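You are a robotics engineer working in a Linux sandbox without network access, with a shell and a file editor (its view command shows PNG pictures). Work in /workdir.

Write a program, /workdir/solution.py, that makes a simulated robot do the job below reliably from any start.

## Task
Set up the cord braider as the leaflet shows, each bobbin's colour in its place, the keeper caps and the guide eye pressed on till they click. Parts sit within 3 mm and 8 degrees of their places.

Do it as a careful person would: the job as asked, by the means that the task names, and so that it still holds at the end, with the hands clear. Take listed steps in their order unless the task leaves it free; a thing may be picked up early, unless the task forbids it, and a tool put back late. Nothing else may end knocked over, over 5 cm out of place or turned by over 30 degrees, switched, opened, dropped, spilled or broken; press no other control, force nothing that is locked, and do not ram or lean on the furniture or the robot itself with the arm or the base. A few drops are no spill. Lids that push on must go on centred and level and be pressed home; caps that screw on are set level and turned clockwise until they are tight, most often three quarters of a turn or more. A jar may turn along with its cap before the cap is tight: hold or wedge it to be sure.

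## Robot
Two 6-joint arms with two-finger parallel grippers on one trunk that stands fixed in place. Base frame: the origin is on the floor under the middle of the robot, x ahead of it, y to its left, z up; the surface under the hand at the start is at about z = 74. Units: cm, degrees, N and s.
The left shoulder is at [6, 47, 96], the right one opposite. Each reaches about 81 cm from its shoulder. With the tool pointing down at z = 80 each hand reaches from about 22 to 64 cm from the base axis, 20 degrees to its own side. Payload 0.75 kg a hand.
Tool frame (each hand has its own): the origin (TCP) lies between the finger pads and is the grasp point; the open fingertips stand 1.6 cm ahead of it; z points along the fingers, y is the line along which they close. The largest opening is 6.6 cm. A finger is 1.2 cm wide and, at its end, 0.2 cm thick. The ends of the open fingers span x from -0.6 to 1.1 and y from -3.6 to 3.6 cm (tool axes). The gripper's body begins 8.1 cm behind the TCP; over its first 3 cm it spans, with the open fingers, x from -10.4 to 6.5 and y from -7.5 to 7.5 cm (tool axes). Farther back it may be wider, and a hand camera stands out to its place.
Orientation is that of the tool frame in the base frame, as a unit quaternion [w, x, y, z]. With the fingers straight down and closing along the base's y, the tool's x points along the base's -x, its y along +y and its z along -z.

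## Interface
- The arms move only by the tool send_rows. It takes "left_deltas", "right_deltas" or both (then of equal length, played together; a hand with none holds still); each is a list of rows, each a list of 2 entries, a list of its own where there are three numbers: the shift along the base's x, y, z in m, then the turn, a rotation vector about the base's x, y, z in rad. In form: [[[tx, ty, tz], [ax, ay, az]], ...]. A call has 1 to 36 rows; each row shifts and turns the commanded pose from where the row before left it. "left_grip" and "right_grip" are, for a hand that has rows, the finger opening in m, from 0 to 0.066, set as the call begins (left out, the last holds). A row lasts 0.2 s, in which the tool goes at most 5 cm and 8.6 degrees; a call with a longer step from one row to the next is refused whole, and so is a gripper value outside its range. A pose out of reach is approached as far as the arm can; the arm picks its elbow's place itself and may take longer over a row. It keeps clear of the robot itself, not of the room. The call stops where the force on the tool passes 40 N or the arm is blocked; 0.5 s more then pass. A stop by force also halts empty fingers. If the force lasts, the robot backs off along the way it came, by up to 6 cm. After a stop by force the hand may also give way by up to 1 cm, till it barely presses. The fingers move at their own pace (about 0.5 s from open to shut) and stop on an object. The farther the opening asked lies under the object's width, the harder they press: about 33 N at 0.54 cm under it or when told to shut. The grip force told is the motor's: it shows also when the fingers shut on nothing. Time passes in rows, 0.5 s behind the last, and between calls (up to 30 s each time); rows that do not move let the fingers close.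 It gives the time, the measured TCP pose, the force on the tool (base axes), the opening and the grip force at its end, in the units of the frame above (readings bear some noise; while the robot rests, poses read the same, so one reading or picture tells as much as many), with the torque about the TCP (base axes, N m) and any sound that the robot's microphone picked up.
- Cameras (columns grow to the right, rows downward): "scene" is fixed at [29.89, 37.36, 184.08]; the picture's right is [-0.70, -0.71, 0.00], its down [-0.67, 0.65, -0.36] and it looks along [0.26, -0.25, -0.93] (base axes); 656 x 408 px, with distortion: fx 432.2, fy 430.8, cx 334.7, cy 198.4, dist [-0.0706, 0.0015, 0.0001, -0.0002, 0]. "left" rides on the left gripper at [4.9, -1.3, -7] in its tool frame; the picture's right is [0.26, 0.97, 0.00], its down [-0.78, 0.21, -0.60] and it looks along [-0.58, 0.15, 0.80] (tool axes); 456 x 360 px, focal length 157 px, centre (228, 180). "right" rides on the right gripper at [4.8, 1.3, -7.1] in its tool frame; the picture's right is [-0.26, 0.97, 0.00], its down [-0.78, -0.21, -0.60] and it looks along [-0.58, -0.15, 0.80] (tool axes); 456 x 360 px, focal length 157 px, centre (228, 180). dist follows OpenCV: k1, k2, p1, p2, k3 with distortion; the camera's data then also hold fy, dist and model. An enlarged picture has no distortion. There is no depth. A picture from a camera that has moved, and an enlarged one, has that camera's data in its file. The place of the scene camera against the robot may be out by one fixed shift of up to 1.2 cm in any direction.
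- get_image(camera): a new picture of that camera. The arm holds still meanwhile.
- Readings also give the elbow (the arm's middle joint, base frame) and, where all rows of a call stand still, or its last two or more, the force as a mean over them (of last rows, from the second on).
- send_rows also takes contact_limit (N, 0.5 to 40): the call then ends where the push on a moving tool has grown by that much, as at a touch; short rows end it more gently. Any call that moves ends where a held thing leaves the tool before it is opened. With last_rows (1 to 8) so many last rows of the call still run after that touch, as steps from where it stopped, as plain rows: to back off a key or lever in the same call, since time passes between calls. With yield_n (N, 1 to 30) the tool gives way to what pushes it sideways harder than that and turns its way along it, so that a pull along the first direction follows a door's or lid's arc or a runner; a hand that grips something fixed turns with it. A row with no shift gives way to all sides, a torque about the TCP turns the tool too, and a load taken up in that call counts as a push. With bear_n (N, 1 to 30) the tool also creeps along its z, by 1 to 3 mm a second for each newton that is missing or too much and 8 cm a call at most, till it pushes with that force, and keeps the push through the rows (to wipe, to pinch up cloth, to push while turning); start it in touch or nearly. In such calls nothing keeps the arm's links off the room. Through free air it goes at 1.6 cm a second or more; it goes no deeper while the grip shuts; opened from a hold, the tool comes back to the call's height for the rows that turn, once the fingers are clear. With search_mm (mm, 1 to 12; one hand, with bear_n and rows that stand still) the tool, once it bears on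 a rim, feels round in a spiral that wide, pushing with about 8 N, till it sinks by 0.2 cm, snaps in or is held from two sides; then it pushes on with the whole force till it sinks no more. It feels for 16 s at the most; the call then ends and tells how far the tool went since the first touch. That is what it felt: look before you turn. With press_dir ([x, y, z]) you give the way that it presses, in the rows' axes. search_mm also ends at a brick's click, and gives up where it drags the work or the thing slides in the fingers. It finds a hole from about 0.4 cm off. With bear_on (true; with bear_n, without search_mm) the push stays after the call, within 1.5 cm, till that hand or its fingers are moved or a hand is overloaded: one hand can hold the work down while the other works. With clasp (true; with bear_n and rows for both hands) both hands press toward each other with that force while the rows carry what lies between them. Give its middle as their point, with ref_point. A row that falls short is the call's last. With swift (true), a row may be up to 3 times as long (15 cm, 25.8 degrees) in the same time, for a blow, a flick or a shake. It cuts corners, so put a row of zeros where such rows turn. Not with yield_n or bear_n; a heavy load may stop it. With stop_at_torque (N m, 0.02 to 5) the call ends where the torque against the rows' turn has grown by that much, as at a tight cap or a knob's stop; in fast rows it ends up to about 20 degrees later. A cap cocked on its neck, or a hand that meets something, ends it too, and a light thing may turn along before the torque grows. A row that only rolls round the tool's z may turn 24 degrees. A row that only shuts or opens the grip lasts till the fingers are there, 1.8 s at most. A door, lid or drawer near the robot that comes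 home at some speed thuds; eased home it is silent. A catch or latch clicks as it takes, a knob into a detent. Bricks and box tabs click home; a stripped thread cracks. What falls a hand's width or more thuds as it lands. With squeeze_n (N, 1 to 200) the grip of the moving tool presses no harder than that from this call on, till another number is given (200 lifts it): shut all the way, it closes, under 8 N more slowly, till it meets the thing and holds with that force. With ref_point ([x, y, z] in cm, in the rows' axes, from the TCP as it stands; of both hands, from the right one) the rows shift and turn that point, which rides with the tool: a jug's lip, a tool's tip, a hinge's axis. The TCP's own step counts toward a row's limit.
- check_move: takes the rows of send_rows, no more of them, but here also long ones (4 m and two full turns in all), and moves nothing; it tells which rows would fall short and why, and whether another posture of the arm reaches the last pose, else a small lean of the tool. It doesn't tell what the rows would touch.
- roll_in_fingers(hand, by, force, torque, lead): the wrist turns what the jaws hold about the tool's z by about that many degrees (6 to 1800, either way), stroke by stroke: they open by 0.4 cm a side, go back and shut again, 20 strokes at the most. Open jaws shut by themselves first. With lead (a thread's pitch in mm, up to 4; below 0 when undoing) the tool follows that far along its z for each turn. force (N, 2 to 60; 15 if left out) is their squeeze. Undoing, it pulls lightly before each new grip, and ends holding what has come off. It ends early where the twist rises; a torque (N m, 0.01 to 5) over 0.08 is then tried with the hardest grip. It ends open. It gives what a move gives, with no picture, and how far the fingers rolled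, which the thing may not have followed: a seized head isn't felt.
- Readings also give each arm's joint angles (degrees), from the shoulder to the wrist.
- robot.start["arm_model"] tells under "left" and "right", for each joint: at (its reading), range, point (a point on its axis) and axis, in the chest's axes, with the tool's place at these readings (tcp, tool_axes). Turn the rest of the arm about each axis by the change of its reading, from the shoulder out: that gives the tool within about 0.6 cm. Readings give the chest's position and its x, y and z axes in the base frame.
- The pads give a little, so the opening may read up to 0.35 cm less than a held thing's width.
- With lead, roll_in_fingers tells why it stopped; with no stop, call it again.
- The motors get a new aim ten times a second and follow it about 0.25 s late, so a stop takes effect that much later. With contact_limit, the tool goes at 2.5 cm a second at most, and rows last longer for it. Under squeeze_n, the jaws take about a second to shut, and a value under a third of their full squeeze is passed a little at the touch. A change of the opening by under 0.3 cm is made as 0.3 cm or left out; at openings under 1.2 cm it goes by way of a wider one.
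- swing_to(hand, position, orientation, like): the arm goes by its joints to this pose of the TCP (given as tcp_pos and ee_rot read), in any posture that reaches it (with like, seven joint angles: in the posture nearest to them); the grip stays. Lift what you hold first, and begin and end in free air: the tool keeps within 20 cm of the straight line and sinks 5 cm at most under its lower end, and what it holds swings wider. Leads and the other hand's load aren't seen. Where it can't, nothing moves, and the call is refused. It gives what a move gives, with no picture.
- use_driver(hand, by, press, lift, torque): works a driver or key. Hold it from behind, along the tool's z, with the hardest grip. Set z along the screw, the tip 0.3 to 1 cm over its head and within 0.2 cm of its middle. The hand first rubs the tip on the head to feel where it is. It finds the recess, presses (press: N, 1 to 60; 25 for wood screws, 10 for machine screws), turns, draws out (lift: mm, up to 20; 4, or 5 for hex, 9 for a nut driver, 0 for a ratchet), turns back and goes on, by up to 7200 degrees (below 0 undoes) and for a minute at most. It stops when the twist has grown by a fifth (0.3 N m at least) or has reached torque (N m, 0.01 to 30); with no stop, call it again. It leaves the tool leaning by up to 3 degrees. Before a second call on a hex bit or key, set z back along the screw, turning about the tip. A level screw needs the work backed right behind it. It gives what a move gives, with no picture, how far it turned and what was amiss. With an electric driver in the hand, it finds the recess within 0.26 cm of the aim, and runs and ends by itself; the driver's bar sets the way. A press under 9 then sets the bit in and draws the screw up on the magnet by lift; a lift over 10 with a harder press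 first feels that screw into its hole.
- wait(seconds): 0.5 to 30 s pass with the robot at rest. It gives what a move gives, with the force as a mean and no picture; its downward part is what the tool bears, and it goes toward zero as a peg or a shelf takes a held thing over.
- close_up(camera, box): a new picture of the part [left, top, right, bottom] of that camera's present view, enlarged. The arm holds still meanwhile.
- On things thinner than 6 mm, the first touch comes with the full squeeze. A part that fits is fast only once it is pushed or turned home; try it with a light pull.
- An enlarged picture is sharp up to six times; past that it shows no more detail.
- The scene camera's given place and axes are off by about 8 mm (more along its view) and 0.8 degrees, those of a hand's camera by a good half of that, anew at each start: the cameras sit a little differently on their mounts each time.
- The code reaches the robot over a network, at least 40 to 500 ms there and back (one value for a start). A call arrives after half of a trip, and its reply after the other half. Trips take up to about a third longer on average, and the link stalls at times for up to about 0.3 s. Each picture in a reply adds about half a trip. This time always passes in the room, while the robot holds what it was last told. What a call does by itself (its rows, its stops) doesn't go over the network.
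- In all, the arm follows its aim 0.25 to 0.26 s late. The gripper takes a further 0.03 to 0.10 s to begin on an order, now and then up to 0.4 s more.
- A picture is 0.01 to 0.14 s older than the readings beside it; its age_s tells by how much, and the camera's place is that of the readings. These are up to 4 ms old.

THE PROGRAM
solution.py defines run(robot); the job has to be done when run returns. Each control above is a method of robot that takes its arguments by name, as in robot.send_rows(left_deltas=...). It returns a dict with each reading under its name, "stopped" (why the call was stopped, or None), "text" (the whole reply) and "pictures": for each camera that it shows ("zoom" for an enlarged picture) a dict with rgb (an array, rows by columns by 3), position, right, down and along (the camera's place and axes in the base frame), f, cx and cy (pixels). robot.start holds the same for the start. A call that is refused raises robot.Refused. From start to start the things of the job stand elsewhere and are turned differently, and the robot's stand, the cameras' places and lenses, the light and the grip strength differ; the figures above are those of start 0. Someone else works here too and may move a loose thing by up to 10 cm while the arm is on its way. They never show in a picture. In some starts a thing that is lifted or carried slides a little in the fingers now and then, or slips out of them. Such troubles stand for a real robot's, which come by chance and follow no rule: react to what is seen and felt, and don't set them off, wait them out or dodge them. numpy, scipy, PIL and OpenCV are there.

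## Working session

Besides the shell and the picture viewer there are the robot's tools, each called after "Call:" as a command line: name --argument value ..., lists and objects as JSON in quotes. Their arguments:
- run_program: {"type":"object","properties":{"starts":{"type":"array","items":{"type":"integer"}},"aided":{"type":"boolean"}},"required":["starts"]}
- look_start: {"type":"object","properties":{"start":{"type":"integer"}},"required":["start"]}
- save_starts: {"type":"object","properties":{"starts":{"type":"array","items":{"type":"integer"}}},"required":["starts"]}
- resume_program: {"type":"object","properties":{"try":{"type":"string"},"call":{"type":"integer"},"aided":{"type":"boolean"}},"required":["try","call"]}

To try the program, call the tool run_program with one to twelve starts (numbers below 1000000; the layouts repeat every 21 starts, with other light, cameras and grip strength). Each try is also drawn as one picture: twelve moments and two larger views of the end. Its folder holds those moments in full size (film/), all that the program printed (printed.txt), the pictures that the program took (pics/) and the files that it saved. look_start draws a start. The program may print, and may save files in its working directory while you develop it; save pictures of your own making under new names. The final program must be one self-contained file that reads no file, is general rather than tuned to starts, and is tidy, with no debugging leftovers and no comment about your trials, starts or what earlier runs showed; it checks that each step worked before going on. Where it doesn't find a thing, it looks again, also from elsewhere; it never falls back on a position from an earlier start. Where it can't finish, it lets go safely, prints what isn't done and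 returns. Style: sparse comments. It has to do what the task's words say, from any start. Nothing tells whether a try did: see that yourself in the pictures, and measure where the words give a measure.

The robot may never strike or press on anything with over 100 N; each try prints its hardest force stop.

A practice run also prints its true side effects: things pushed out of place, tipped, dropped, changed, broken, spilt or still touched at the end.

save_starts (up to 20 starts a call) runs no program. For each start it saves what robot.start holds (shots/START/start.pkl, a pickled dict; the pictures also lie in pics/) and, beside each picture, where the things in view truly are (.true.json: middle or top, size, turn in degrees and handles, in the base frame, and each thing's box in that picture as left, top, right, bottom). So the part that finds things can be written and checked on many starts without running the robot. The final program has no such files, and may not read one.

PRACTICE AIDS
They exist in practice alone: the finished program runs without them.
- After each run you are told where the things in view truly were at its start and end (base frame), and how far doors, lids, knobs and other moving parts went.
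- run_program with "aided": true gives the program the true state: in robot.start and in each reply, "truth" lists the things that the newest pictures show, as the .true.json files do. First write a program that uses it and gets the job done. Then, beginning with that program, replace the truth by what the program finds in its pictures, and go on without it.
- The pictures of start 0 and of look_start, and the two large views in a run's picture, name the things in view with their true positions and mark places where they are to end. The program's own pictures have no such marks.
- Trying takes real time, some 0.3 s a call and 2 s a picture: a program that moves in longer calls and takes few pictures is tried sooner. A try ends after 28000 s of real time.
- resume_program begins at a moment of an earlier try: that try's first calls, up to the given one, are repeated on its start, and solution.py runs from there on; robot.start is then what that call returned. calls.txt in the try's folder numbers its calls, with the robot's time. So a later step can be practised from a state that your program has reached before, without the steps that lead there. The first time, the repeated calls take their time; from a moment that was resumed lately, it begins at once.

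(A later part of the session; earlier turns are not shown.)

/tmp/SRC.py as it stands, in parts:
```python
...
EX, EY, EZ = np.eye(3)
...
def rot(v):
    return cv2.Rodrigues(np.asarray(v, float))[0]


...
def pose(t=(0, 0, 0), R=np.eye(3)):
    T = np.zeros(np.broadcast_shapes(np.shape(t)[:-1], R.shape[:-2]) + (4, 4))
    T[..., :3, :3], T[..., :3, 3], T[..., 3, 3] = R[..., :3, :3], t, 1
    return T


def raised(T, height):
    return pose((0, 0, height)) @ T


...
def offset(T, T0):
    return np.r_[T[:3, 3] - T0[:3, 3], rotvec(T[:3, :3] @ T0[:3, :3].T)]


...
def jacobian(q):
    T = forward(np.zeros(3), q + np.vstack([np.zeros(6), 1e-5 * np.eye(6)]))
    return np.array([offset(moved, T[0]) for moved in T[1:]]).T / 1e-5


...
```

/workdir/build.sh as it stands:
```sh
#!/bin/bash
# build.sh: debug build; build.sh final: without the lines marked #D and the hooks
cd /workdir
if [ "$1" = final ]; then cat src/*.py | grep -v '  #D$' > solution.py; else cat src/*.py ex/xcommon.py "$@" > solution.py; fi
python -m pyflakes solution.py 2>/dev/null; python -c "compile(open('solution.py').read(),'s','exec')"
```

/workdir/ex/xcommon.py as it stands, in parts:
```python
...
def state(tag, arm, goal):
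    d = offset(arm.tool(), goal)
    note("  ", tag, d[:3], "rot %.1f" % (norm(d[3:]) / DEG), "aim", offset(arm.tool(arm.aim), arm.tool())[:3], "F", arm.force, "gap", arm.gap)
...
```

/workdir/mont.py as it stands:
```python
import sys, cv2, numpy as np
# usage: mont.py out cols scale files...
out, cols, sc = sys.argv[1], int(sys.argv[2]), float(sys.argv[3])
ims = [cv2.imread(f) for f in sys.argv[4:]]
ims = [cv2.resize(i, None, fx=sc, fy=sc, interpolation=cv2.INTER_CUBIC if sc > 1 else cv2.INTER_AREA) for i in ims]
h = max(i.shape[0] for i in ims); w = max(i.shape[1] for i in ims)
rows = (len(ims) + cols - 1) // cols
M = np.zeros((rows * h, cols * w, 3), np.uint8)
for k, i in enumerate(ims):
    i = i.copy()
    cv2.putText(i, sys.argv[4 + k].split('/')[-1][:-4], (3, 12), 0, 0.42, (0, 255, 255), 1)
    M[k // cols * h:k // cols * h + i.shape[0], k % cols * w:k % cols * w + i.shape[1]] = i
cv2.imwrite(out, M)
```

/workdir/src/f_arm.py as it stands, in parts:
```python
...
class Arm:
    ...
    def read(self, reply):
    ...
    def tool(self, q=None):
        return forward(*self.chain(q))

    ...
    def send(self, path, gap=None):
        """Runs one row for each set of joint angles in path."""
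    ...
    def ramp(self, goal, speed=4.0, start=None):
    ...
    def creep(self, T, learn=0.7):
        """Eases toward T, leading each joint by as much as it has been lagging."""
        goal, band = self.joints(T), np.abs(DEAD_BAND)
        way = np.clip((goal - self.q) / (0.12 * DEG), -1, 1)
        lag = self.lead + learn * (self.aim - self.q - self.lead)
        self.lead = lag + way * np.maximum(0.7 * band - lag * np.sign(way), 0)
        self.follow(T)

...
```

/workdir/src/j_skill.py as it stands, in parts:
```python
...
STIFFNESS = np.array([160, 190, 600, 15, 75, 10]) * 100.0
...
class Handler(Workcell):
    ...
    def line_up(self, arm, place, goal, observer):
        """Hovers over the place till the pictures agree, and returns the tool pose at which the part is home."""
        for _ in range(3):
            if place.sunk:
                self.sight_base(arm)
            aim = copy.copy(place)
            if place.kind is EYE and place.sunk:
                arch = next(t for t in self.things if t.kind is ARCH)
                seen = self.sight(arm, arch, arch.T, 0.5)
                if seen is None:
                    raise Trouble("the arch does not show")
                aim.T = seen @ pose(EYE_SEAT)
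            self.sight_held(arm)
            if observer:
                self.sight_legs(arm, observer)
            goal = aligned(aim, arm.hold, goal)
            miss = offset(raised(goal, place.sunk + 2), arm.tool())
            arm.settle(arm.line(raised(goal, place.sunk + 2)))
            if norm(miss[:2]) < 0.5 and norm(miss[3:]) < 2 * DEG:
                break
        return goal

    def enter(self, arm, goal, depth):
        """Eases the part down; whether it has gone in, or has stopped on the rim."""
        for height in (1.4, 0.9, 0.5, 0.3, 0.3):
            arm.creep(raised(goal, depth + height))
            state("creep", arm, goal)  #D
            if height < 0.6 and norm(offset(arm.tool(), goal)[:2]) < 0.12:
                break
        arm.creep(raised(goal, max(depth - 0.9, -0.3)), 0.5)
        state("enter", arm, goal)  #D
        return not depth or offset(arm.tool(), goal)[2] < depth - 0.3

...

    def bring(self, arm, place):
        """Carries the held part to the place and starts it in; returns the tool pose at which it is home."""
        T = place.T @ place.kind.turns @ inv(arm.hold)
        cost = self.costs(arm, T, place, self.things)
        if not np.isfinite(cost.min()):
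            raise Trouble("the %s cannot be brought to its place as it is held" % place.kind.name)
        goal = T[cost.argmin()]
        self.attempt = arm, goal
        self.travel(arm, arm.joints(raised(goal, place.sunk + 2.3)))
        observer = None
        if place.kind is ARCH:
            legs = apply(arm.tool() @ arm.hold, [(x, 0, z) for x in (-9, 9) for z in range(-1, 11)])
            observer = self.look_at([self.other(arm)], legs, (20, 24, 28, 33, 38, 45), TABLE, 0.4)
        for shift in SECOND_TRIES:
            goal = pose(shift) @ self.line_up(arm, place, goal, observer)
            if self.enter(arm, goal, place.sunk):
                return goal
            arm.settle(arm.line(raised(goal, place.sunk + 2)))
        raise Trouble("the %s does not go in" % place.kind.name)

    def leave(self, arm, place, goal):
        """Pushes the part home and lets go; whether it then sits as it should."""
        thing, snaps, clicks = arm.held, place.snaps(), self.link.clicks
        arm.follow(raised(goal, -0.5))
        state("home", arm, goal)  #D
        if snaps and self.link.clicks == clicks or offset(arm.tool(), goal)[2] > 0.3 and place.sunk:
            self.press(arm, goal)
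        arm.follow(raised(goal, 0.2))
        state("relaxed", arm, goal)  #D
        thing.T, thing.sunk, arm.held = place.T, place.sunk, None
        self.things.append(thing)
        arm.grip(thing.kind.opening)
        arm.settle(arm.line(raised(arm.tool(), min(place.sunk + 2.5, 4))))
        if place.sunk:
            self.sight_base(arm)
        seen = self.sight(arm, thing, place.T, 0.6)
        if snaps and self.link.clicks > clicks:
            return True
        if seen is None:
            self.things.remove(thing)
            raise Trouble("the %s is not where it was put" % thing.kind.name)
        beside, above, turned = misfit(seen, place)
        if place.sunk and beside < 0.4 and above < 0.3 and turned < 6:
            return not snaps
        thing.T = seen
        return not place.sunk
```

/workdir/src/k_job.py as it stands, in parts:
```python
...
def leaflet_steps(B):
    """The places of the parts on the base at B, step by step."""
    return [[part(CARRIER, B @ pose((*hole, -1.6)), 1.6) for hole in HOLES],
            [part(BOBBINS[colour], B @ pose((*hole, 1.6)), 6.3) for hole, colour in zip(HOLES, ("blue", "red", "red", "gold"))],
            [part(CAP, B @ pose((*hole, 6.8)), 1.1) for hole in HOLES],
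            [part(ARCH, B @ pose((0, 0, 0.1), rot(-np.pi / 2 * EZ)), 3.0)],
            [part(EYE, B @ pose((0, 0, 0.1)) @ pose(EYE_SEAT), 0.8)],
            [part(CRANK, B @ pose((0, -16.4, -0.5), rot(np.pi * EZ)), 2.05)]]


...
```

```bash
cd /workdir; rm -f ex/resume.txt; cd runs/019_start15; grep -v "^    go" notes.txt | cut -c1-170
```

```text
CK 523
cost 6.8
left guide arch [57.58 36.73 74.52] -> [47.87  6.83 78.7 ] lean 18 t 0
 sight #0 1.00 223 own 0.94 [ 0.13 -0.02  0.29 -0.01 -0.    0.11]
 sight #1 0.99 234 own 1.00 [ 0.06 -0.03  0.02 -0.   -0.01  0.24]
 sight #2 0.96 234 own 1.00 [-0.02  0.05  0.03  0.   -0.01 -0.02]
 at grasp [-0.03 -0.05 -0.07  0.1   0.13  0.18]
 gap 2.77 2.95
 held #3 0.95 220 [-0.26  0.01  0.08 -0.04 -1.16 -0.08] gap 2.77
 base 0.94 148 [ 0.01 -0.05  0.    0.02 -0.09 -0.22]
 held #4 0.94 221 [ 0.    0.01  0.   -0.03  0.05 -0.07] gap 2.77
 base 0.91 580 [ 0.04 -0.04 -0.03  0.11  0.02  0.01]
 legs #5 0.88 404 [ 0.17  0.18  0.02  0.04 -0.63  0.32]
 base 0.96 111 [-0.04 -0.03 -0.01  0.05 -0.   -0.09]
 held #6 0.96 222 [-0.11 -0.03  0.04  0.01  0.26  0.06] gap 2.77
 base 0.90 581 [0.   0.02 0.   0.04 0.04 0.02]
 legs #7 0.90 423 [ 0.03  0.09  0.02 -0.27 -0.07  0.  ]
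   creep [-0.12 -0.09  4.46] rot 0.3 aim [0.18 0.23 0.37] F [ 11.91 -10.25  -1.28] gap 2.77
   creep [-0.13 -0.06  3.81] rot 0.5 aim [ 0.27  0.3  -0.04] F [ 9.23 -7.87 -1.6 ] gap 2.77
   creep [-0.09 -0.01  3.18] rot 0.1 aim [ 0.27  0.32 -0.38] F [ 7.7  -6.78 -1.35] gap 2.77
   enter [-0.07  0.18  1.91] rot 0.1 aim [0.29 0.15 0.5 ] F [ 9.82 -8.79 -2.27] gap 2.77
   home [-0.12  0.25 -0.04] rot 0.5 aim [ 0.34  0.08 -0.15] F [ 9.66 -8.38 -0.96] gap 2.77
   relaxed [-0.19  0.36  0.08] rot 0.3 aim [ 0.41 -0.03  0.43] F [-0.01 -0.81 -6.68] gap 2.77
 base 0.96 194 [-0.03 -0.01 -0.    0.06  0.09 -0.16]
 sight #8 0.98 233 own 1.00 [ 0.06 -0.06 -0.2  -0.02 -0.01 -0.08]
CK 560
cost 12.4
right guide eye [ 41.48 -17.51  74.05] -> [26.01 -5.99 74.  ] lean 2 t 1088.5
 sight #9 0.87 283 own 0.98 [-0.15 -0.03  0.23 -0.96  1.58  0.43]
 sight #10 0.77 283 own 0.99 [ 0.03  0.03 -0.03 -0.29 -0.18 -0.01]
 sight #11 0.77 284 own 0.98 [-0.02 -0.02 -0.06 -0.24  0.3   0.  ]
 at grasp [ 0.08 -0.05 -0.05 -0.09  0.21 -0.1 ]
 gap 2.22 2.36
 held #12 0.71 248 [-0.    0.03  0.01 -0.34  0.08 -0.  ] gap 2.22
 held #13 0.75 249 [ 0.   -0.01 -0.01  0.4  -0.08  0.04] gap 2.22
   creep [-0.   -0.04  1.53] rot 0.2 aim [ 0.02  0.11 -0.48] F [-2.78 -4.54  1.13] gap 2.22
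   creep [0.04 0.06 1.04] rot 0.1 aim [-0.04  0.07 -0.59] F [-2.18 -4.36  1.29] gap 2.22
   creep [-0.05 -0.05  0.47] rot 0.1 aim [-0.22 -0.33 -0.82] F [0.56 0.67 1.43] gap 2.22
   enter [-0.04 -0.14  0.24] rot 0.3 aim [-0.07  0.05 -1.19] F [-3.83 -7.57 10.53] gap 2.22
   home [-0.03 -0.1   0.24] rot 0.3 aim [-0.09  0.01 -1.4 ] F [-4.5  -9.34 14.71] gap 2.22
   relaxed [-0.02 -0.05  0.24] rot 0.3 aim [-0.09 -0.03 -0.69] F [-2.27 -3.78  4.55] gap 2.22
 sight #14 0.74 283 own 0.98 [-0.07 -0.16  0.3   0.09  0.02  0.01]
left guide eye [25.93 -6.15 74.3 ] -> [47.87  6.83 91.6 ] lean 12 t 1143.0
 sight #15 0.92 286 own 0.91 [ 0.05  0.33 -0.32  1.01  0.46  0.01]
 sight #16 0.85 279 own 0.79 [ 0.04  0.   -0.09  0.09  0.02  0.02]
 sight #17 0.87 267 own 0.83 [ 0.01  0.02 -0.05  0.38  0.08  0.05]
 at grasp [-0.04  0.04  0.09  0.37  0.05 -0.14]
 gap 2.22 2.36
 held #18 0.77 222 [ 0.   -0.05  0.02  0.52  0.26 -0.17] gap 2.22
 base 0.95 368 [-0.03 -0.02  0.01  0.2  -0.33 -0.25]
 sight #19 0.91 200 own 0.81 [ 0.05 -0.04 -0.1   0.    0.01 -0.01]
 held #20 0.76 224 [-0.01 -0.02  0.    0.84 -0.44 -0.2 ] gap 2.22
 base 0.94 418 [ 0.   -0.02  0.    0.17 -0.01 -0.06]
 sight #21 0.94 209 own 0.83 [ 0.03 -0.02 -0.14  0.02  0.04  0.04]
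 held #22 0.75 223 [ 0.    0.   -0.   -0.07  0.13 -0.  ] gap 2.22
   creep [ 0.07 -0.03  2.44] rot 0.6 aim [-0.2  -0.01  0.18] F [ 8.27 -7.52  1.26] gap 2.22
   creep [ 0.02 -0.01  1.57] rot 0.5 aim [-0.18 -0.06 -0.58] F [ 5.75 -4.91  1.83] gap 2.22
   creep [-0.24 -0.05  1.53] rot 0.2 aim [ 0.07 -0.01 -0.84] F [ 0.45 -0.28  0.26] gap 2.22
   creep [-0.16 -0.12  0.9 ] rot 0.3 aim [ 0.24  0.36 -1.09] F [ 3.66 -3.62  2.28] gap 2.22
   creep [-0.16  0.09  0.85] rot 0.6 aim [ 0.36  0.24 -0.9 ] F [-8.52  7.37 -2.47] gap 2.22
   enter [0.18 0.13 0.31] rot 1.0 aim [0.01 0.17 0.01] F [ 8.49 -8.13  2.13] gap 2.22
   home [0.22 0.15 0.31] rot 1.2 aim [-0.02  0.15 -0.39] F [ 7.8  -7.26  3.73] gap 2.22
   press 3 [-0.15  0.21  0.31] rot 0.3 aim [ 0.15  0.05 -1.01] F [-7.1   5.85 -1.54] gap 2.22
   press 6 [-0.11  0.2   0.26] rot 0.2 aim [ 0.11 -0.   -1.58] F [-6.33  6.05  1.3 ] gap 2.22
   press 9 [0.09 0.15 0.25] rot 0.1 aim [-0.14  0.   -2.19] F [-7.33  8.33  5.52] gap 2.22
   press 12 [0.24 0.19 0.24] rot 0.2 aim [-0.42 -0.07 -2.8 ] F [-2.93  3.43  9.18] gap 2.22
  TEXT ['heard: snap'] F [-1.8, 3.0, 13.4] [0.0, -1.1, 0.6] call 623
   press 15 [0.14 0.17 0.1 ] rot 0.2 aim [-0.53 -0.09 -3.27] F [-0.55  1.76 13.86] gap 2.22
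   relaxed [0.09 0.16 0.05] rot 0.3 aim [0.1  0.14 0.57] F [ 8.19 -8.11 -1.54] gap 2.22
 base 0.95 342 [-0.03 -0.06  0.02  0.17 -0.18 -0.11]
 sight #23 0.72 285 own 1.00 [-0.03  0.15  0.11  0.83  0.31  0.01]
CK 629
cost 12.6
right crank [ 62.26 -21.51  75.78] -> [47.99 -9.57 78.1 ] lean 32 t 1211.5
 sight #24 0.86 337 own 0.89 [-0.17 -0.1   0.05  0.17  0.56  0.23]
 sight #25 0.83 322 own 0.88 [ 0.07 -0.05 -0.04 -1.74 -0.89  0.29]
 sight #26 0.78 344 own 0.85 [-0.01  0.01  0.02  0.59 -0.6   0.45]
 at grasp [-0.09 -0.08 -0.07  0.02  0.23 -0.04]
 gap 2.34 2.45
 held #27 0.80 324 [ 0.02 -0.02 -0.03  1.38  0.09  0.11] gap 2.34
 base 0.94 227 [-0.05  0.04  0.1   0.1   0.33  0.13]
 held #28 0.85 324 [-0.04 -0.01  0.01  0.09 -0.53  0.23] gap 2.34
 base 0.93 248 [-0.    0.01 -0.01 -0.11  0.08 -0.02]
 held #29 0.87 324 [ 0.01  0.   -0.   -0.03 -0.07 -0.08] gap 2.34
   creep [-0.02  0.03  3.71] rot 0.2 aim [ 0.23 -0.11 -0.63] F [-3.34 -3.92  0.98] gap 2.34
   creep [ 0.06 -0.07  3.11] rot 0.4 aim [-0.08 -0.33 -1.07] F [0.16 0.65 1.46] gap 2.34
   creep [-0.01 -0.23  2.32] rot 0.4 aim [-0.15  0.32 -0.57] F [-3.01 -4.02  1.02] gap 2.34
   creep [ 0.04 -0.06  2.35] rot 0.2 aim [-0.18  0.39 -0.63] F [-2.21 -3.11  1.12] gap 2.34
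   enter [0.04 0.16 1.77] rot 0.6 aim [-0.21  0.25 -1.25] F [-5.77 -5.48  7.3 ] gap 2.34
 base 0.92 249 [-0.01  0.04  0.    0.08 -0.04  0.01]
 held #30 0.85 325 [ 0.01  0.   -0.   -0.11  0.12 -0.04] gap 2.34
   creep [-0.05 -0.07  3.57] rot 0.4 aim [-0.15 -0.13 -0.87] F [-0.45 -0.45  0.46] gap 2.34
   creep [0.02 0.06 3.16] rot 0.4 aim [-0.06  0.06 -0.79] F [-0.74 -1.43  1.39] gap 2.34
   creep [0.11 0.16 2.83] rot 0.8 aim [-0.12 -0.08 -0.99] F [0.2  0.37 1.18] gap 2.34
   creep [-0.13 -0.11  2.21] rot 0.5 aim [ 0.04  0.09 -0.77] F [-2.5 -2.8  0.7] gap 2.34
   creep [0.06 0.06 2.4 ] rot 0.3 aim [ 0.03  0.17 -0.58] F [-3.09 -3.94  0.97] gap 2.34
   enter [-0.07 -0.01  1.33] rot 0.3 aim [-0.22 -0.25 -1.26] F [1.46 1.59 1.95] gap 2.34
   home [-0.06  0.01 -0.11] rot 0.5 aim [-0.25 -0.28 -1.47] F [2.45 1.84 2.34] gap 2.34
   relaxed [-0.06 -0.   -0.11] rot 0.5 aim [-0.25 -0.27 -0.77] F [ 3.31  1.28 -0.37] gap 2.34
 base 0.87 271 [-0.02  0.06  0.02  0.19 -0.14  0.16]
 sight #31 0.92 307 own 0.94 [-0.01 -0.05 -0.17 -0.04 -1.26 -0.03]
CK 678
check carrier 1.00 0.02
check carrier 1.00 0.03
check carrier 1.00 0.04
check carrier 1.00 0.04
check blue bobbin 0.94 0.14
check red bobbin 0.93 0.24
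check gold bobbin 0.68 0.80
check red bobbin 0.78 0.79
check keeper cap 1.00 0.25
check keeper cap 1.00 0.69
check keeper cap 1.00 0.25
check keeper cap 1.00 0.69
check guide arch 0.72 0.81
check guide eye 1.00 0.37
check crank 0.82 0.73
```

View /workdir/runs/019_start15/film.png

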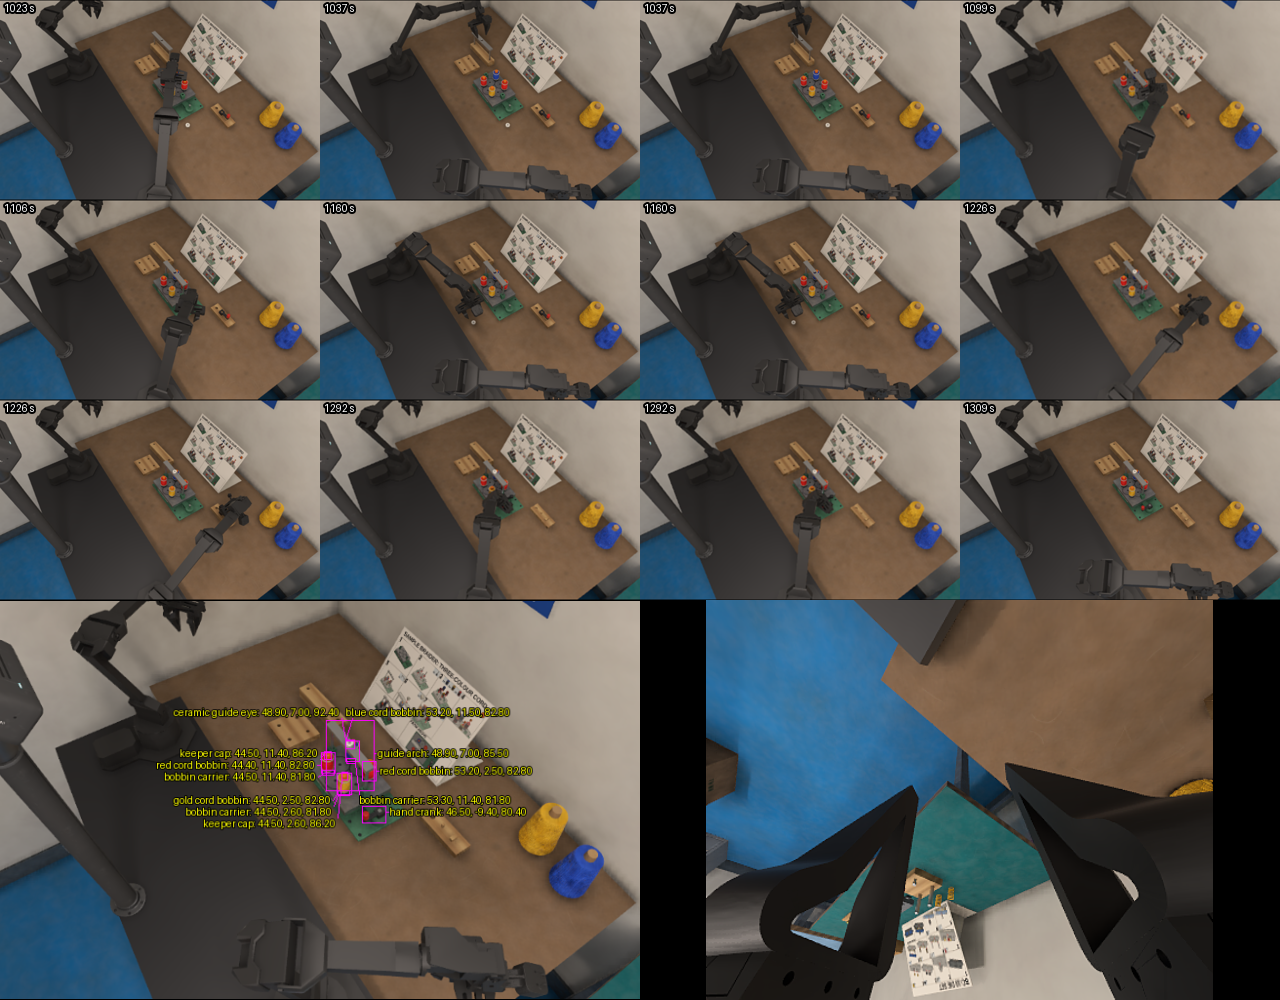

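```bash
cd /workdir
grep "^left\|^right\|  enter\|  home\|press\|snap" runs/017_start15/n2.txt | cut -c1-125 | sed 's/ aim .*\] F/ F/' | awk '/^left|^right/{print substr($0,1,22); next} {print}' | sed -n '13,70p'
```

```text
right blue bobbin [ 49
   enter [-0.01  0.11  0.16] rot 0.4 F [0.17 0.99 7.85] gap 3.71
   home [-0.01  0.12  0.16] rot 0.5 F [-0.04  1.86 10.59] gap 3.71
left blue bobbin [25.9
   enter [ 0.07 -0.01  5.3 ] rot 0.6 F [10.98 -8.84  0.26] gap 3.74
   home [0.12 0.03 1.49] rot 1.9 F [-0.14 -0.08  3.48] gap 3.74
   press 3 [-0.08  0.15  0.49] rot 0.5 F [-6.93  5.39  0.67] gap 3.74
   press 6 [-0.09  0.14  0.11] rot 0.3 F [-5.81  4.58  1.  ] gap 3.74
   press 9 [-0.05  0.14  0.05] rot 0.2 F [-1.34  1.19  3.72] gap 3.74
   press 12 [-0.03  0.13  0.05] rot 0.2 F [-5.76  4.81  9.62] gap 3.74
   press 15 [0.01 0.14 0.06] rot 0.5 F [-6.55  5.95 14.71] gap 3.74
   press 18 [0.01 0.15 0.06] rot 0.3 F [-3.25  3.39 18.73] gap 3.74
   press 21 [0.02 0.14 0.05] rot 0.3 F [-6.39  6.25 21.39] gap 3.74
   press 24 [0.04 0.14 0.05] rot 0.3 F [-5.7   5.53 25.55] gap 3.74
   press 27 [0.07 0.14 0.07] rot 0.3 F [-9.12  8.54 26.81] gap 3.74
   press 30 [0.06 0.13 0.05] rot 0.2 F [-5.57  5.47 32.61] gap 3.74
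   press 33 [0.09 0.11 0.06] rot 0.2 F [-5.5   5.81 37.58] gap 3.74
right red bobbin [61.7
   enter [-0.18 -0.09  4.8 ] rot 0.2 F [1.05 0.66 0.39] gap 3.74
   home [-0.12 -0.08  0.03] rot 0.9 F [-2.84 -3.02  4.9 ] gap 3.74
right gold bobbin [ 32
   enter [-0.03 -0.12  5.13] rot 0.4 F [0.78 1.18 0.91] gap 3.71
   home [-0.11 -0.15  0.06] rot 0.6 F [-2.28 -2.51  5.09] gap 3.71
left red bobbin [35.95
   enter [-0.04  0.04  5.24] rot 0.3 F [ 1.11 -0.92  1.78] gap 3.67
   home [-0.05  0.16  0.03] rot 0.3 F [ 1.87 -1.26 10.44] gap 3.67
right keeper cap [ 45.
   enter [0.02 0.23 0.14] rot 0.8 F [-0.87 -1.97  1.33] gap 1.76
   home [0.01 0.25 0.08] rot 0.8 F [-0.65 -1.77  3.68] gap 1.76
left keeper cap [25.93
   enter [-0.09  0.13  0.17] rot 0.1 F [ 2.71 -1.61  3.13] gap 1.83
   home [0.09 0.02 0.11] rot 0.8 F [ 3.95 -2.68 10.7 ] gap 1.83
   press 3 [0.08 0.03 0.12] rot 0.7 F [-1.57  1.62 11.26] gap 1.83
  TEXT ['heard: snap']
   press 6 [0.05 0.04 0.02] rot 0.4 F [-2.88  3.2  13.38] gap 1.83
right keeper cap [ 44.
   enter [-0.03 -0.09  0.07] rot 0.3 F [-0.58 -4.06  7.79] gap 1.76
   home [-0.02 -0.07  0.08] rot 0.2 F [-2.29 -6.74  9.67] gap 1.76
left keeper cap [25.9 
   enter [-0.05 -0.02  0.25] rot 0.5 F [ 1.59 -0.72  3.  ] gap 1.79
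   home [ 0.07 -0.06  0.22] rot 0.9 F [ 1.38 -0.49 11.01] gap 1.79
   press 3 [0.07 0.01 0.22] rot 0.7 F [-1.62  3.1  12.05] gap 1.79
   press 6 [0.08 0.02 0.22] rot 0.6 F [-3.    4.21 15.86] gap 1.79
   press 9 [0.1  0.01 0.22] rot 0.3 F [-3.49  4.72 18.92] gap 1.79
   press 12 [ 0.1  -0.    0.22] rot 0.3 F [-1.05  3.35 22.32] gap 1.79
  TEXT ['heard: snap']
   press 15 [0.1  0.05 0.11] rot 0.4 F [-1.76  3.79 25.29] gap 1.79
right keeper cap [ 50.
   enter [-0.04  0.02  0.49] rot 0.3 F [0.49 0.93 2.15] gap 1.79
   home [0.06 0.09 0.17] rot 0.8 F [1.29 1.61 4.17] gap 1.79
   press 3 [0.07 0.09 0.15] rot 0.9 F [2.64 3.11 9.03] gap 1.79
   press 6 [ 0.   -0.02  0.14] rot 0.3 F [-2.46 -1.48  9.72] gap 1.79
   press 9 [0.01 0.02 0.11] rot 0.6 F [ 3.51  4.62 14.73] gap 1.79
   press 12 [-0.01 -0.04  0.13] rot 0.4 F [-1.39 -1.34 16.19] gap 1.79
   press 15 [ 0.   -0.    0.11] rot 0.3 F [-3.5  -3.19 18.65] gap 1.79
   press 18 [0.02 0.   0.1 ] rot 0.1 F [ 1.53  1.64 22.15] gap 1.79
   press 21 [0.01 0.02 0.11] rot 0.4 F [-3.84 -4.13 23.75] gap 1.79
  TEXT ['heard: snap']
```

```bash
cd /workdir; python - <<'E'
p='/workdir/src/j_skill.py'; s=open(p).read()
old=s[s.index('        arm.creep(raised(goal, max(depth - 0.9'):s.index('    def bring(self')]
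new='''        for _ in range(3):
            arm.creep(raised(goal, max(depth - 1.0, -0.3)), 0.5)
            state("enter", arm, goal)  #D
            if not depth or offset(arm.tool(), goal)[2] < max(depth - 0.6, 0.62 * depth):
                return True
            if arm.force[2] > 6:
                break
        return False

    def press(self, arm, goal, snaps):
        """Pushes straight down, harder and harder, till the part clicks or, if it has no catch, is home."""
        clicks, start, J, trim = self.link.clicks, arm.aim.copy(), jacobian(arm.q), 0
        for force in np.arange(3, 64, 3):
            trim = trim + 0.5 * np.linalg.solve(J, offset(goal, arm.tool()) * [1, 1, 0, 1, 1, 1])
            arm.send([start - force * J[2] / STIFFNESS + trim] * 3)
            state("press %d" % force, arm, goal)  #D
            home = self.link.clicks > clicks if snaps else offset(arm.tool(), goal)[2] < 0.15
            if home or arm.force[2] > (33 if snaps else 14):
                break
        arm.send(arm.ramp(start, 1.0))

'''
s=s.replace(old,new).replace("self.press(arm, goal)","self.press(arm, goal, snaps)")
open(p,'w').write(s)
p='/workdir/src/k_job.py'; s=open(p).read()
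s=s.replace("pose((0, -16.4, -0.5), rot(np.pi * EZ)), 2.05)","pose((0, -16.4, -0.65), rot(np.pi * EZ)), 2.2)")
open(p,'w').write(s)
E
./build.sh
```

```text
(no output)
```

Call:
run_program --starts '[42,46,52,54,70,60]'

```text
start 42: the program ran to its end; ended at 677 s after 348 calls; force stops 0; side effects: none; picture: runs/020_start42/film.png
truly, at the start (base frame, cm): bobbin carrier middle [35.1, 13.9, 78.7], turned -79.0 degrees; red cord bobbin middle [49.1, -26.9, 76.6], turned 27.0 degrees; bobbin carrier middle [36.2, 28.6, 75.2], turned 150.0 degrees; gold cord bobbin middle [53.5, -36.1, 76.6], turned 138.0 degrees; bobbin carrier middle [63.7, 27.2, 78.7], turned 129.0 degrees; red cord bobbin middle [35.4, -31.9, 76.6], turned 72.0 degrees; bobbin carrier middle [56.3, 30.8, 78.7], turned -124.0 degrees; blue cord bobbin middle [54.9, -8.3, 76.6], turned -37.0 degrees; guide arch middle [65.6, 48.3, 81.4], turned -105.0 degrees; hand crank middle [65.7, -17.0, 78.5], turned -92.0 degrees; keeper cap middle [38.9, -17.5, 74.7], turned -159.0 degrees; keeper cap middle [59.0, -26.9, 74.7], turned 148.0 degrees; keeper cap middle [45.0, -16.9, 74.7], turned -137.0 degrees; keeper cap middle [34.6, -15.3, 74.7], turned -28.0 degrees; ceramic guide eye middle [52.4, -17.6, 74.9], turned 32.0 degrees; carrier holder middle [38.5, 42.1, 75.1], turned -78.0 degrees
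truly, at the end (base frame, cm): bobbin carrier middle [29.2, -6.3, 75.2], turned -83.0 degrees; red cord bobbin middle [49.1, -26.9, 76.6], turned 27.0 degrees; bobbin carrier middle [49.5, 21.4, 81.8], turned 35.0 degrees; gold cord bobbin middle [53.5, -36.1, 76.6], turned 138.0 degrees; bobbin carrier middle [58.3, 21.4, 81.8], turned -175.0 degrees; red cord bobbin middle [35.4, -31.9, 76.6], turned 72.0 degrees; bobbin carrier middle [58.3, 12.6, 81.8], turned -68.0 degrees; blue cord bobbin middle [54.9, -8.3, 76.6], turned -37.0 degrees; guide arch middle [65.6, 48.3, 81.4], turned -105.0 degrees; hand crank middle [65.7, -17.0, 78.5], turned -92.0 degrees; keeper cap middle [38.9, -17.5, 74.7], turned -159.0 degrees; keeper cap middle [59.0, -26.9, 74.7], turned 148.0 degrees; keeper cap middle [45.0, -16.9, 74.7], turned -137.0 degrees; keeper cap middle [34.6, -15.3, 74.7], turned -28.0 degrees; ceramic guide eye middle [52.4, -17.6, 74.9], turned 32.0 degrees; crank holder middle [65.8, -16.0, 75.8], turned -92.0 degrees
Stopped: the keeper cap has been moved. Not done: carrier, carrier, blue bobbin, red bobbin, red bobbin, gold bobbin, keeper cap, keeper cap, keeper cap, keeper cap, guide arch, guide eye, crank.
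TROUBLE no straight way for the left hand t 200.2
TROUBLE the fingers did not close on the carrier t 331.3
TROUBLE the fingers did not close on the carrier t 373.6
TROUBLE the fingers did not close on the carrier t 417.1
TROUBLE the carrier does not go in t 576.7
TROUBLE the carrier cannot be brought to its place as it is held t 580.3
TROUBLE the carrier is not where it was put t 607.7
TROUBLE the keeper cap has been moved t 650.8

start 46: the program crashed; ended at 8 s after 4 calls; force stops 0; side effects: none; picture: runs/020_start46/film.png
truly, at the start (base frame, cm): bobbin carrier middle [36.5, 42.0, 78.7], turned 105.0 degrees; red cord bobbin middle [63.7, -42.0, 76.6], turned 27.0 degrees; bobbin carrier middle [67.1, 35.5, 78.7], turned 65.0 degrees; gold cord bobbin middle [63.9, -24.7, 76.6], turned -148.0 degrees; bobbin carrier middle [24.8, 7.6, 78.7], turned -138.0 degrees; red cord bobbin middle [72.7, -28.0, 76.6], turned -33.0 degrees; bobbin carrier middle [32.1, 4.3, 78.7], turned -129.0 degrees; blue cord bobbin middle [33.5, -14.6, 76.6], turned 167.0 degrees; guide arch middle [56.9, 27.8, 81.4], turned -93.0 degrees; hand crank middle [52.7, -31.0, 78.5], turned -100.0 degrees; keeper cap middle [41.9, -37.9, 74.7], turned -87.0 degrees; keeper cap middle [38.6, -25.0, 74.7], turned -1.0 degrees; keeper cap middle [39.0, -20.6, 74.7], turned 136.0 degrees; keeper cap middle [41.6, -48.6, 74.7], turned 92.0 degrees; ceramic guide eye middle [43.5, -11.0, 75.9], turned 150.0 degrees; carrier holder middle [45.2, 29.0, 75.1], turned -90.0 degrees
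truly, at the end (base frame, cm): bobbin carrier middle [36.5, 42.0, 78.7], turned 105.0 degrees; red cord bobbin middle [63.7, -42.0, 76.6], turned 27.0 degrees; bobbin carrier middle [67.1, 35.5, 78.7], turned 65.0 degrees; gold cord bobbin middle [63.9, -24.7, 76.6], turned -148.0 degrees; bobbin carrier middle [24.8, 7.6, 78.7], turned -138.0 degrees; red cord bobbin middle [72.7, -28.0, 76.6], turned -33.0 degrees; bobbin carrier middle [32.1, 4.3, 78.7], turned -129.0 degrees; blue cord bobbin middle [33.5, -14.6, 76.6], turned 167.0 degrees; guide arch middle [56.9, 27.8, 81.4], turned -93.0 degrees; hand crank middle [52.7, -31.0, 78.5], turned -100.0 degrees; keeper cap middle [41.9, -37.9, 74.7], turned -87.0 degrees; keeper cap middle [38.6, -25.0, 74.7], turned -1.0 degrees; keeper cap middle [39.0, -20.6, 74.7], turned 136.0 degrees; keeper cap middle [41.6, -48.6, 74.7], turned 92.0 degrees; ceramic guide eye middle [43.5, -11.0, 75.9], turned 150.0 degrees
TROUBLE the base does not show t 7.6

Traceback (most recent call last):
  File "solution.py", line 1818, in run
    else: _run(robot)
          ~~~~^^^^^^^
  File "solution.py", line 1755, in run
    trouble = job.finish()
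  File "solution.py", line 1744, in finish
    self.regain(trouble)
    ~~~~~~~~~~~^^^^^^^^^
  File "solution.py", line 1688, in regain
    self.back_off(arm)
    ~~~~~~~~~~~~~^^^^^
  File "solution.py", line 1667, in back_off
    if room(arm, arm.q[None], arm.gap, self.things, bool(arm.held))[0] < 2:
       ~~~~^^^^^^^^^^^^^^^^^^^^^^^^^^^^^^^^^^^^^^^^^^^^^^^^^^^^^^^^
  File "solution.py", line 1052, in room
    return clearance(np.concatenate([apply(T, points), forearm], 1), np.r_[slack, [-3.0] * 8], things)
  File "solution.py", line 1030, in clearance
    i, j = np.nonzero(X[..., 2] + slack < max(b[:, 2].max() for b in boxes) + limit)
                                          ~~~^^^^^^^^^^^^^^^^^^^^^^^^^^^^^^
ValueError: max() iterable argument is empty

start 52: the program ran to its end; ended at 1479 s after 752 calls; force stops 0; side effects: none; picture: runs/020_start52/film.png
truly, at the start (base frame, cm): bobbin carrier middle [34.8, 28.1, 75.2], turned 4.0 degrees; red cord bobbin middle [36.4, -37.2, 76.6], turned -102.0 degrees; bobbin carrier middle [62.3, 30.9, 78.7], turned 90.0 degrees; gold cord bobbin middle [64.1, -20.9, 76.6], turned -133.0 degrees; bobbin carrier middle [29.5, -4.5, 78.7], turned 156.0 degrees; red cord bobbin middle [32.7, -23.9, 76.6], turned 149.0 degrees; bobbin carrier middle [47.3, 8.3, 78.7], turned 131.0 degrees; blue cord bobbin middle [62.9, -55.2, 76.6], turned 57.0 degrees; guide arch middle [60.4, 13.0, 81.4], turned -75.0 degrees; hand crank middle [63.5, -42.0, 78.5], turned -71.0 degrees; keeper cap middle [36.8, -49.5, 74.7], turned -65.0 degrees; keeper cap middle [32.0, -49.9, 74.7], turned 146.0 degrees; keeper cap middle [48.6, -39.4, 74.7], turned 58.0 degrees; keeper cap middle [50.7, -34.6,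 74.7], turned -82.0 degrees; ceramic guide eye middle [48.3, -29.8, 75.2], turned 178.0 degrees; carrier holder middle [35.9, 15.4, 75.1], turned -89.0 degrees
truly, at the end (base frame, cm): bobbin carrier middle [44.5, -12.4, 81.8], turned -127.0 degrees; red cord bobbin middle [44.4, -3.7, 82.8], turned -73.0 degrees; gold cord bobbin middle [44.4, -12.4, 82.8], turned -103.0 degrees; bobbin carrier middle [53.3, -12.4, 81.8], turned -180.0 degrees; red cord bobbin middle [53.2, -12.5, 82.8], turned 99.0 degrees; bobbin carrier middle [44.5, -3.6, 81.8], turned 120.0 degrees; blue cord bobbin middle [53.3, -3.6, 82.8], turned 78.0 degrees; guide arch middle [48.9, -8.0, 85.5], turned -90.0 degrees; hand crank middle [46.5, -24.4, 80.4], turned -180.0 degrees; keeper cap middle [44.5, -3.6, 86.2], turned -114.0 degrees; keeper cap middle [44.5, -12.4, 86.2], turned -135.0 degrees; keeper cap middle [53.3, -12.4, 86.2], turned 94.0 degrees; keeper cap middle [53.3, -3.6, 86.2], turned -102.0 degrees; ceramic guide eye middle [48.9, -8.0, 92.4], turned 41.0 degrees
The braider is set up.
TROUBLE the guide arch cannot be brought to its place as it is held t 936.0
TROUBLE the guide arch does not go in t 1070.6
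TROUBLE there is nowhere to leave the guide arch t 1070.6
TROUBLE the guide arch cannot be brought to its place as it is held t 1152.1

start 54: the program ran to its end; ended at 430 s after 164 calls; force stops 0; side effects: none; picture: runs/020_start54/film.png
truly, at the start (base frame, cm): bobbin carrier middle [30.5, 26.2, 78.7], turned -84.0 degrees; red cord bobbin middle [38.9, -3.4, 76.6], turned 21.0 degrees; bobbin carrier middle [47.7, 34.6, 78.7], turned 103.0 degrees; gold cord bobbin middle [60.4, 14.8, 76.6], turned -62.0 degrees; bobbin carrier middle [55.8, 53.5, 77.4], turned 161.0 degrees; red cord bobbin middle [34.1, 3.6, 76.6], turned 124.0 degrees; bobbin carrier middle [33.6, 36.9, 78.7], turned -52.0 degrees; blue cord bobbin middle [62.2, 5.1, 76.6], turned 177.0 degrees; guide arch middle [62.0, 44.2, 81.4], turned -76.0 degrees; hand crank middle [58.1, -12.3, 78.5], turned -105.0 degrees; keeper cap middle [53.2, -26.1, 74.7], turned -48.0 degrees; keeper cap middle [49.0, -2.5, 74.7], turned -62.0 degrees; keeper cap middle [41.9, -17.7, 74.7], turned -44.0 degrees; keeper cap middle [22.6, -6.0, 74.7], turned 7.0 degrees; ceramic guide eye middle [44.7, -16.8, 74.9], turned -127.0 degrees; crank holder middle [58.3, -11.3, 75.8], turned -105.0 degrees
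truly, at the end (base frame, cm): bobbin carrier middle [30.5, 26.2, 78.7], turned -84.0 degrees; red cord bobbin middle [38.9, -3.4, 76.6], turned 21.0 degrees; bobbin carrier middle [47.7, 34.6, 78.7], turned 103.0 degrees; gold cord bobbin middle [60.4, 14.8, 76.6], turned -62.0 degrees; bobbin carrier middle [55.8, 53.5, 77.4], turned 161.0 degrees; red cord bobbin middle [34.1, 3.6, 76.6], turned 124.0 degrees; bobbin carrier middle [33.6, 36.9, 78.7], turned -52.0 degrees; blue cord bobbin middle [62.2, 5.1, 76.6], turned 177.0 degrees; guide arch middle [62.0, 44.2, 81.4], turned -76.0 degrees; hand crank middle [58.1, -12.3, 78.5], turned -105.0 degrees; keeper cap middle [53.2, -26.1, 74.7], turned -48.0 degrees; keeper cap middle [49.0, -2.5, 74.7], turned -62.0 degrees; keeper cap middle [41.9, -17.7, 74.7], turned -44.0 degrees; keeper cap middle [22.6, -6.0, 74.7], turned 7.0 degrees; ceramic guide eye middle [44.7, -16.8, 74.9], turned -127.0 degrees; carrier holder middle [45.7, 51.4, 75.1], turned -88.0 degrees
Stopped: the keeper cap has been moved. Not done: carrier, carrier, carrier, carrier, blue bobbin, red bobbin, red bobbin, gold bobbin, keeper cap, keeper cap, keeper cap, keeper cap, guide arch, guide eye, crank.
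TROUBLE the keeper cap has been moved t 143.7
TROUBLE the keeper cap has been moved t 200.3
TROUBLE the keeper cap has been moved t 257.5
TROUBLE the keeper cap has been moved t 314.9
TROUBLE the keeper cap has been moved t 372.2

start 70: the program ran to its end; ended at 1274 s after 636 calls; force stops 0; side effects: none; picture: runs/020_start70/film.png
truly, at the start (base frame, cm): bobbin carrier middle [29.5, 21.4, 78.7], turned 146.0 degrees; red cord bobbin middle [65.7, 2.7, 76.6], turned 10.0 degrees; bobbin carrier middle [33.1, 38.3, 78.7], turned 170.0 degrees; gold cord bobbin middle [32.3, 5.3, 76.6], turned 80.0 degrees; bobbin carrier middle [50.3, 27.0, 78.7], turned 151.0 degrees; red cord bobbin middle [65.8, -31.4, 76.6], turned 126.0 degrees; bobbin carrier middle [63.2, 23.8, 78.7], turned -141.0 degrees; blue cord bobbin middle [48.4, -35.2, 76.6], turned 7.0 degrees; guide arch middle [58.2, 41.8, 81.4], turned -91.0 degrees; hand crank middle [54.8, -22.5, 78.5], turned -87.0 degrees; keeper cap middle [61.5, -9.3, 74.7], turned 106.0 degrees; keeper cap middle [45.8, -22.5, 74.7], turned 1.0 degrees; keeper cap middle [36.7, -20.1, 74.7], turned 71.0 degrees; keeper cap middle [32.9, -5.0, 74.7], turned 17.0 degrees; ceramic guide eye middle [62.1, 8.8, 74.9], turned -9.0 degrees; crank holder middle [54.7, -21.4, 75.8], turned -87.0 degrees
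truly, at the end (base frame, cm): bobbin carrier middle [53.3, 16.4, 81.8], turned -164.0 degrees; red cord bobbin middle [44.4, 16.4, 82.8], turned -35.0 degrees; bobbin carrier middle [44.5, 7.6, 81.8], turned -170.0 degrees; gold cord bobbin middle [44.4, 7.7, 82.8], turned 100.0 degrees; bobbin carrier middle [44.5, 16.4, 81.8], turned 159.0 degrees; red cord bobbin middle [53.3, 7.6, 82.8], turned 116.0 degrees; bobbin carrier middle [53.3, 7.6, 81.8], turned 165.0 degrees; blue cord bobbin middle [53.2, 16.5, 82.8], turned -5.0 degrees; guide arch middle [48.9, 12.0, 85.5], turned -90.0 degrees; hand crank middle [46.5, -4.4, 80.4], turned 180.0 degrees; keeper cap middle [53.3, 7.6, 86.2], turned 155.0 degrees; keeper cap middle [44.5, 7.6, 86.2], turned 78.0 degrees; keeper cap middle [44.5, 16.4, 86.2], turned 159.0 degrees; keeper cap middle [53.3, 16.4, 86.2], turned 6.0 degrees; ceramic guide eye middle [48.9, 12.0, 92.4], turned -91.0 degrees; carrier holder middle [45.2, 39.0, 75.1], turned -90.0 degrees
The braider is set up.

start 60: the program ran to its end; ended at 1323 s after 595 calls; force stops 0; side effects: none; picture: runs/020_start60/film.png
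truly, at the start (base frame, cm): bobbin carrier middle [31.5, 28.5, 78.7], turned -145.0 degrees; red cord bobbin middle [44.2, -44.3, 76.6], turned -86.0 degrees; bobbin carrier middle [30.2, 13.0, 78.7], turned -148.0 degrees; gold cord bobbin middle [32.9, -30.7, 76.6], turned 151.0 degrees; bobbin carrier middle [41.6, 36.1, 78.7], turned 70.0 degrees; red cord bobbin middle [38.3, -60.8, 76.6], turned 169.0 degrees; bobbin carrier middle [33.6, 5.2, 78.7], turned -102.0 degrees; blue cord bobbin middle [33.6, -14.3, 76.6], turned 152.0 degrees; guide arch middle [61.7, 20.5, 81.4], turned -116.0 degrees; hand crank middle [55.4, -44.2, 78.5], turned -117.0 degrees; keeper cap middle [59.6, -21.2, 74.7], turned 159.0 degrees; keeper cap middle [61.2, -30.3, 74.7], turned -164.0 degrees; keeper cap middle [44.1, -38.0, 74.7], turned 159.0 degrees; keeper cap middle [72.0, -34.3, 74.7], turned 118.0 degrees; ceramic guide eye middle [59.8, -45.0, 74.9], turned -7.0 degrees; carrier holder middle [45.2, 19.0, 75.1], turned -90.0 degrees
truly, at the end (base frame, cm): bobbin carrier middle [53.3, -3.6, 81.8], turned -67.0 degrees; red cord bobbin middle [44.4, -3.7, 82.8], turned 16.0 degrees; bobbin carrier middle [44.5, -12.4, 81.8], turned 154.0 degrees; gold cord bobbin middle [44.4, -12.4, 82.8], turned 162.0 degrees; bobbin carrier middle [44.5, -3.6, 81.8], turned 81.0 degrees; red cord bobbin middle [53.2, -12.5, 82.8], turned 170.0 degrees; bobbin carrier middle [53.3, -12.4, 81.8], turned -115.0 degrees; blue cord bobbin middle [53.3, -3.6, 82.8], turned 113.0 degrees; guide arch middle [48.9, -8.0, 85.5], turned -90.0 degrees; hand crank middle [46.5, -24.4, 80.4], turned 180.0 degrees; keeper cap middle [53.3, -12.4, 86.2], turned 176.0 degrees; keeper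 cap middle [44.5, -3.6, 86.2], turned -133.0 degrees; keeper cap middle [44.5, -12.4, 86.2], turned 160.0 degrees; keeper cap middle [53.3, -3.6, 86.2], turned 170.0 degrees; ceramic guide eye middle [48.9, -8.0, 92.4], turned 84.0 degrees
The braider is set up.
TROUBLE the red bobbin slipped out of the fingers t 586.4
TROUBLE the crank is not where it was t 1228.5
```

```bash
cd /workdir
grep "moved?" runs/020_start54/notes.txt | head -3; grep "LOOK" runs/020_start54/notes.txt | head -5; echo; grep "moved?" runs/020_start42/notes.txt | head -4; echo; grep -c "moved?" runs/020_start*/notes.txt; ls runs/020_start46/pics | head; python mont.py m.png 2 1 $(ls runs/020_start46/pics/*.png | head -6 | tail -4)
```

```text
  moved? keeper cap [23.07 -1.9  74.09] 1.0 1.0 0.17695686221122742
  moved? keeper cap [23.07 -1.81 74.06] 1.0 1.0 0.1885615587234497
  moved? keeper cap [23.21 -1.89 74.03] 1.0 1.0 0.17979609966278076
LOOK 0 missing ['keeper cap'] tipped [('carrier', array([52.83, 53.69, 74.2 ]), np.float64(0.66))] t 8.5
LOOK 1 missing ['keeper cap'] tipped [('carrier', array([52.77, 53.42, 74.13]), np.float64(0.66))] t 86.9
LOOK 2 missing [] tipped [('carrier', array([52.77, 53.42, 74.13]), np.float64(0.66))] t 105.4
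LOOK 3 missing ['keeper cap'] tipped [('carrier', array([52.77, 53.42, 74.13]), np.float64(0.66))] t 148.1
LOOK 4 missing [] tipped [('carrier', array([52.77, 53.42, 74.13]), np.float64(0.66))] t 163.0

  moved? carrier [33.82 33.47 75.91] 0.5734781726729811 0.9999999999999997 0.8269898891448975
  moved? keeper cap [ 37.97 -17.29  73.99] 0.75 1.0 0.27977094054222107
  moved? keeper cap [ 37.97 -17.29  73.99] 0.8611111111111112 1.0 0.2712554335594177

runs/020_start42/notes.txt:3
runs/020_start46/notes.txt:0
runs/020_start52/notes.txt:0
runs/020_start54/notes.txt:6
runs/020_start60/notes.txt:0
runs/020_start70/notes.txt:0
000_left.json
000_left.png
000_right.json
000_right.png
000_scene.json
000_scene.png
004_scene.json
004_scene.png
005_zoom.json
005_zoom.png
```

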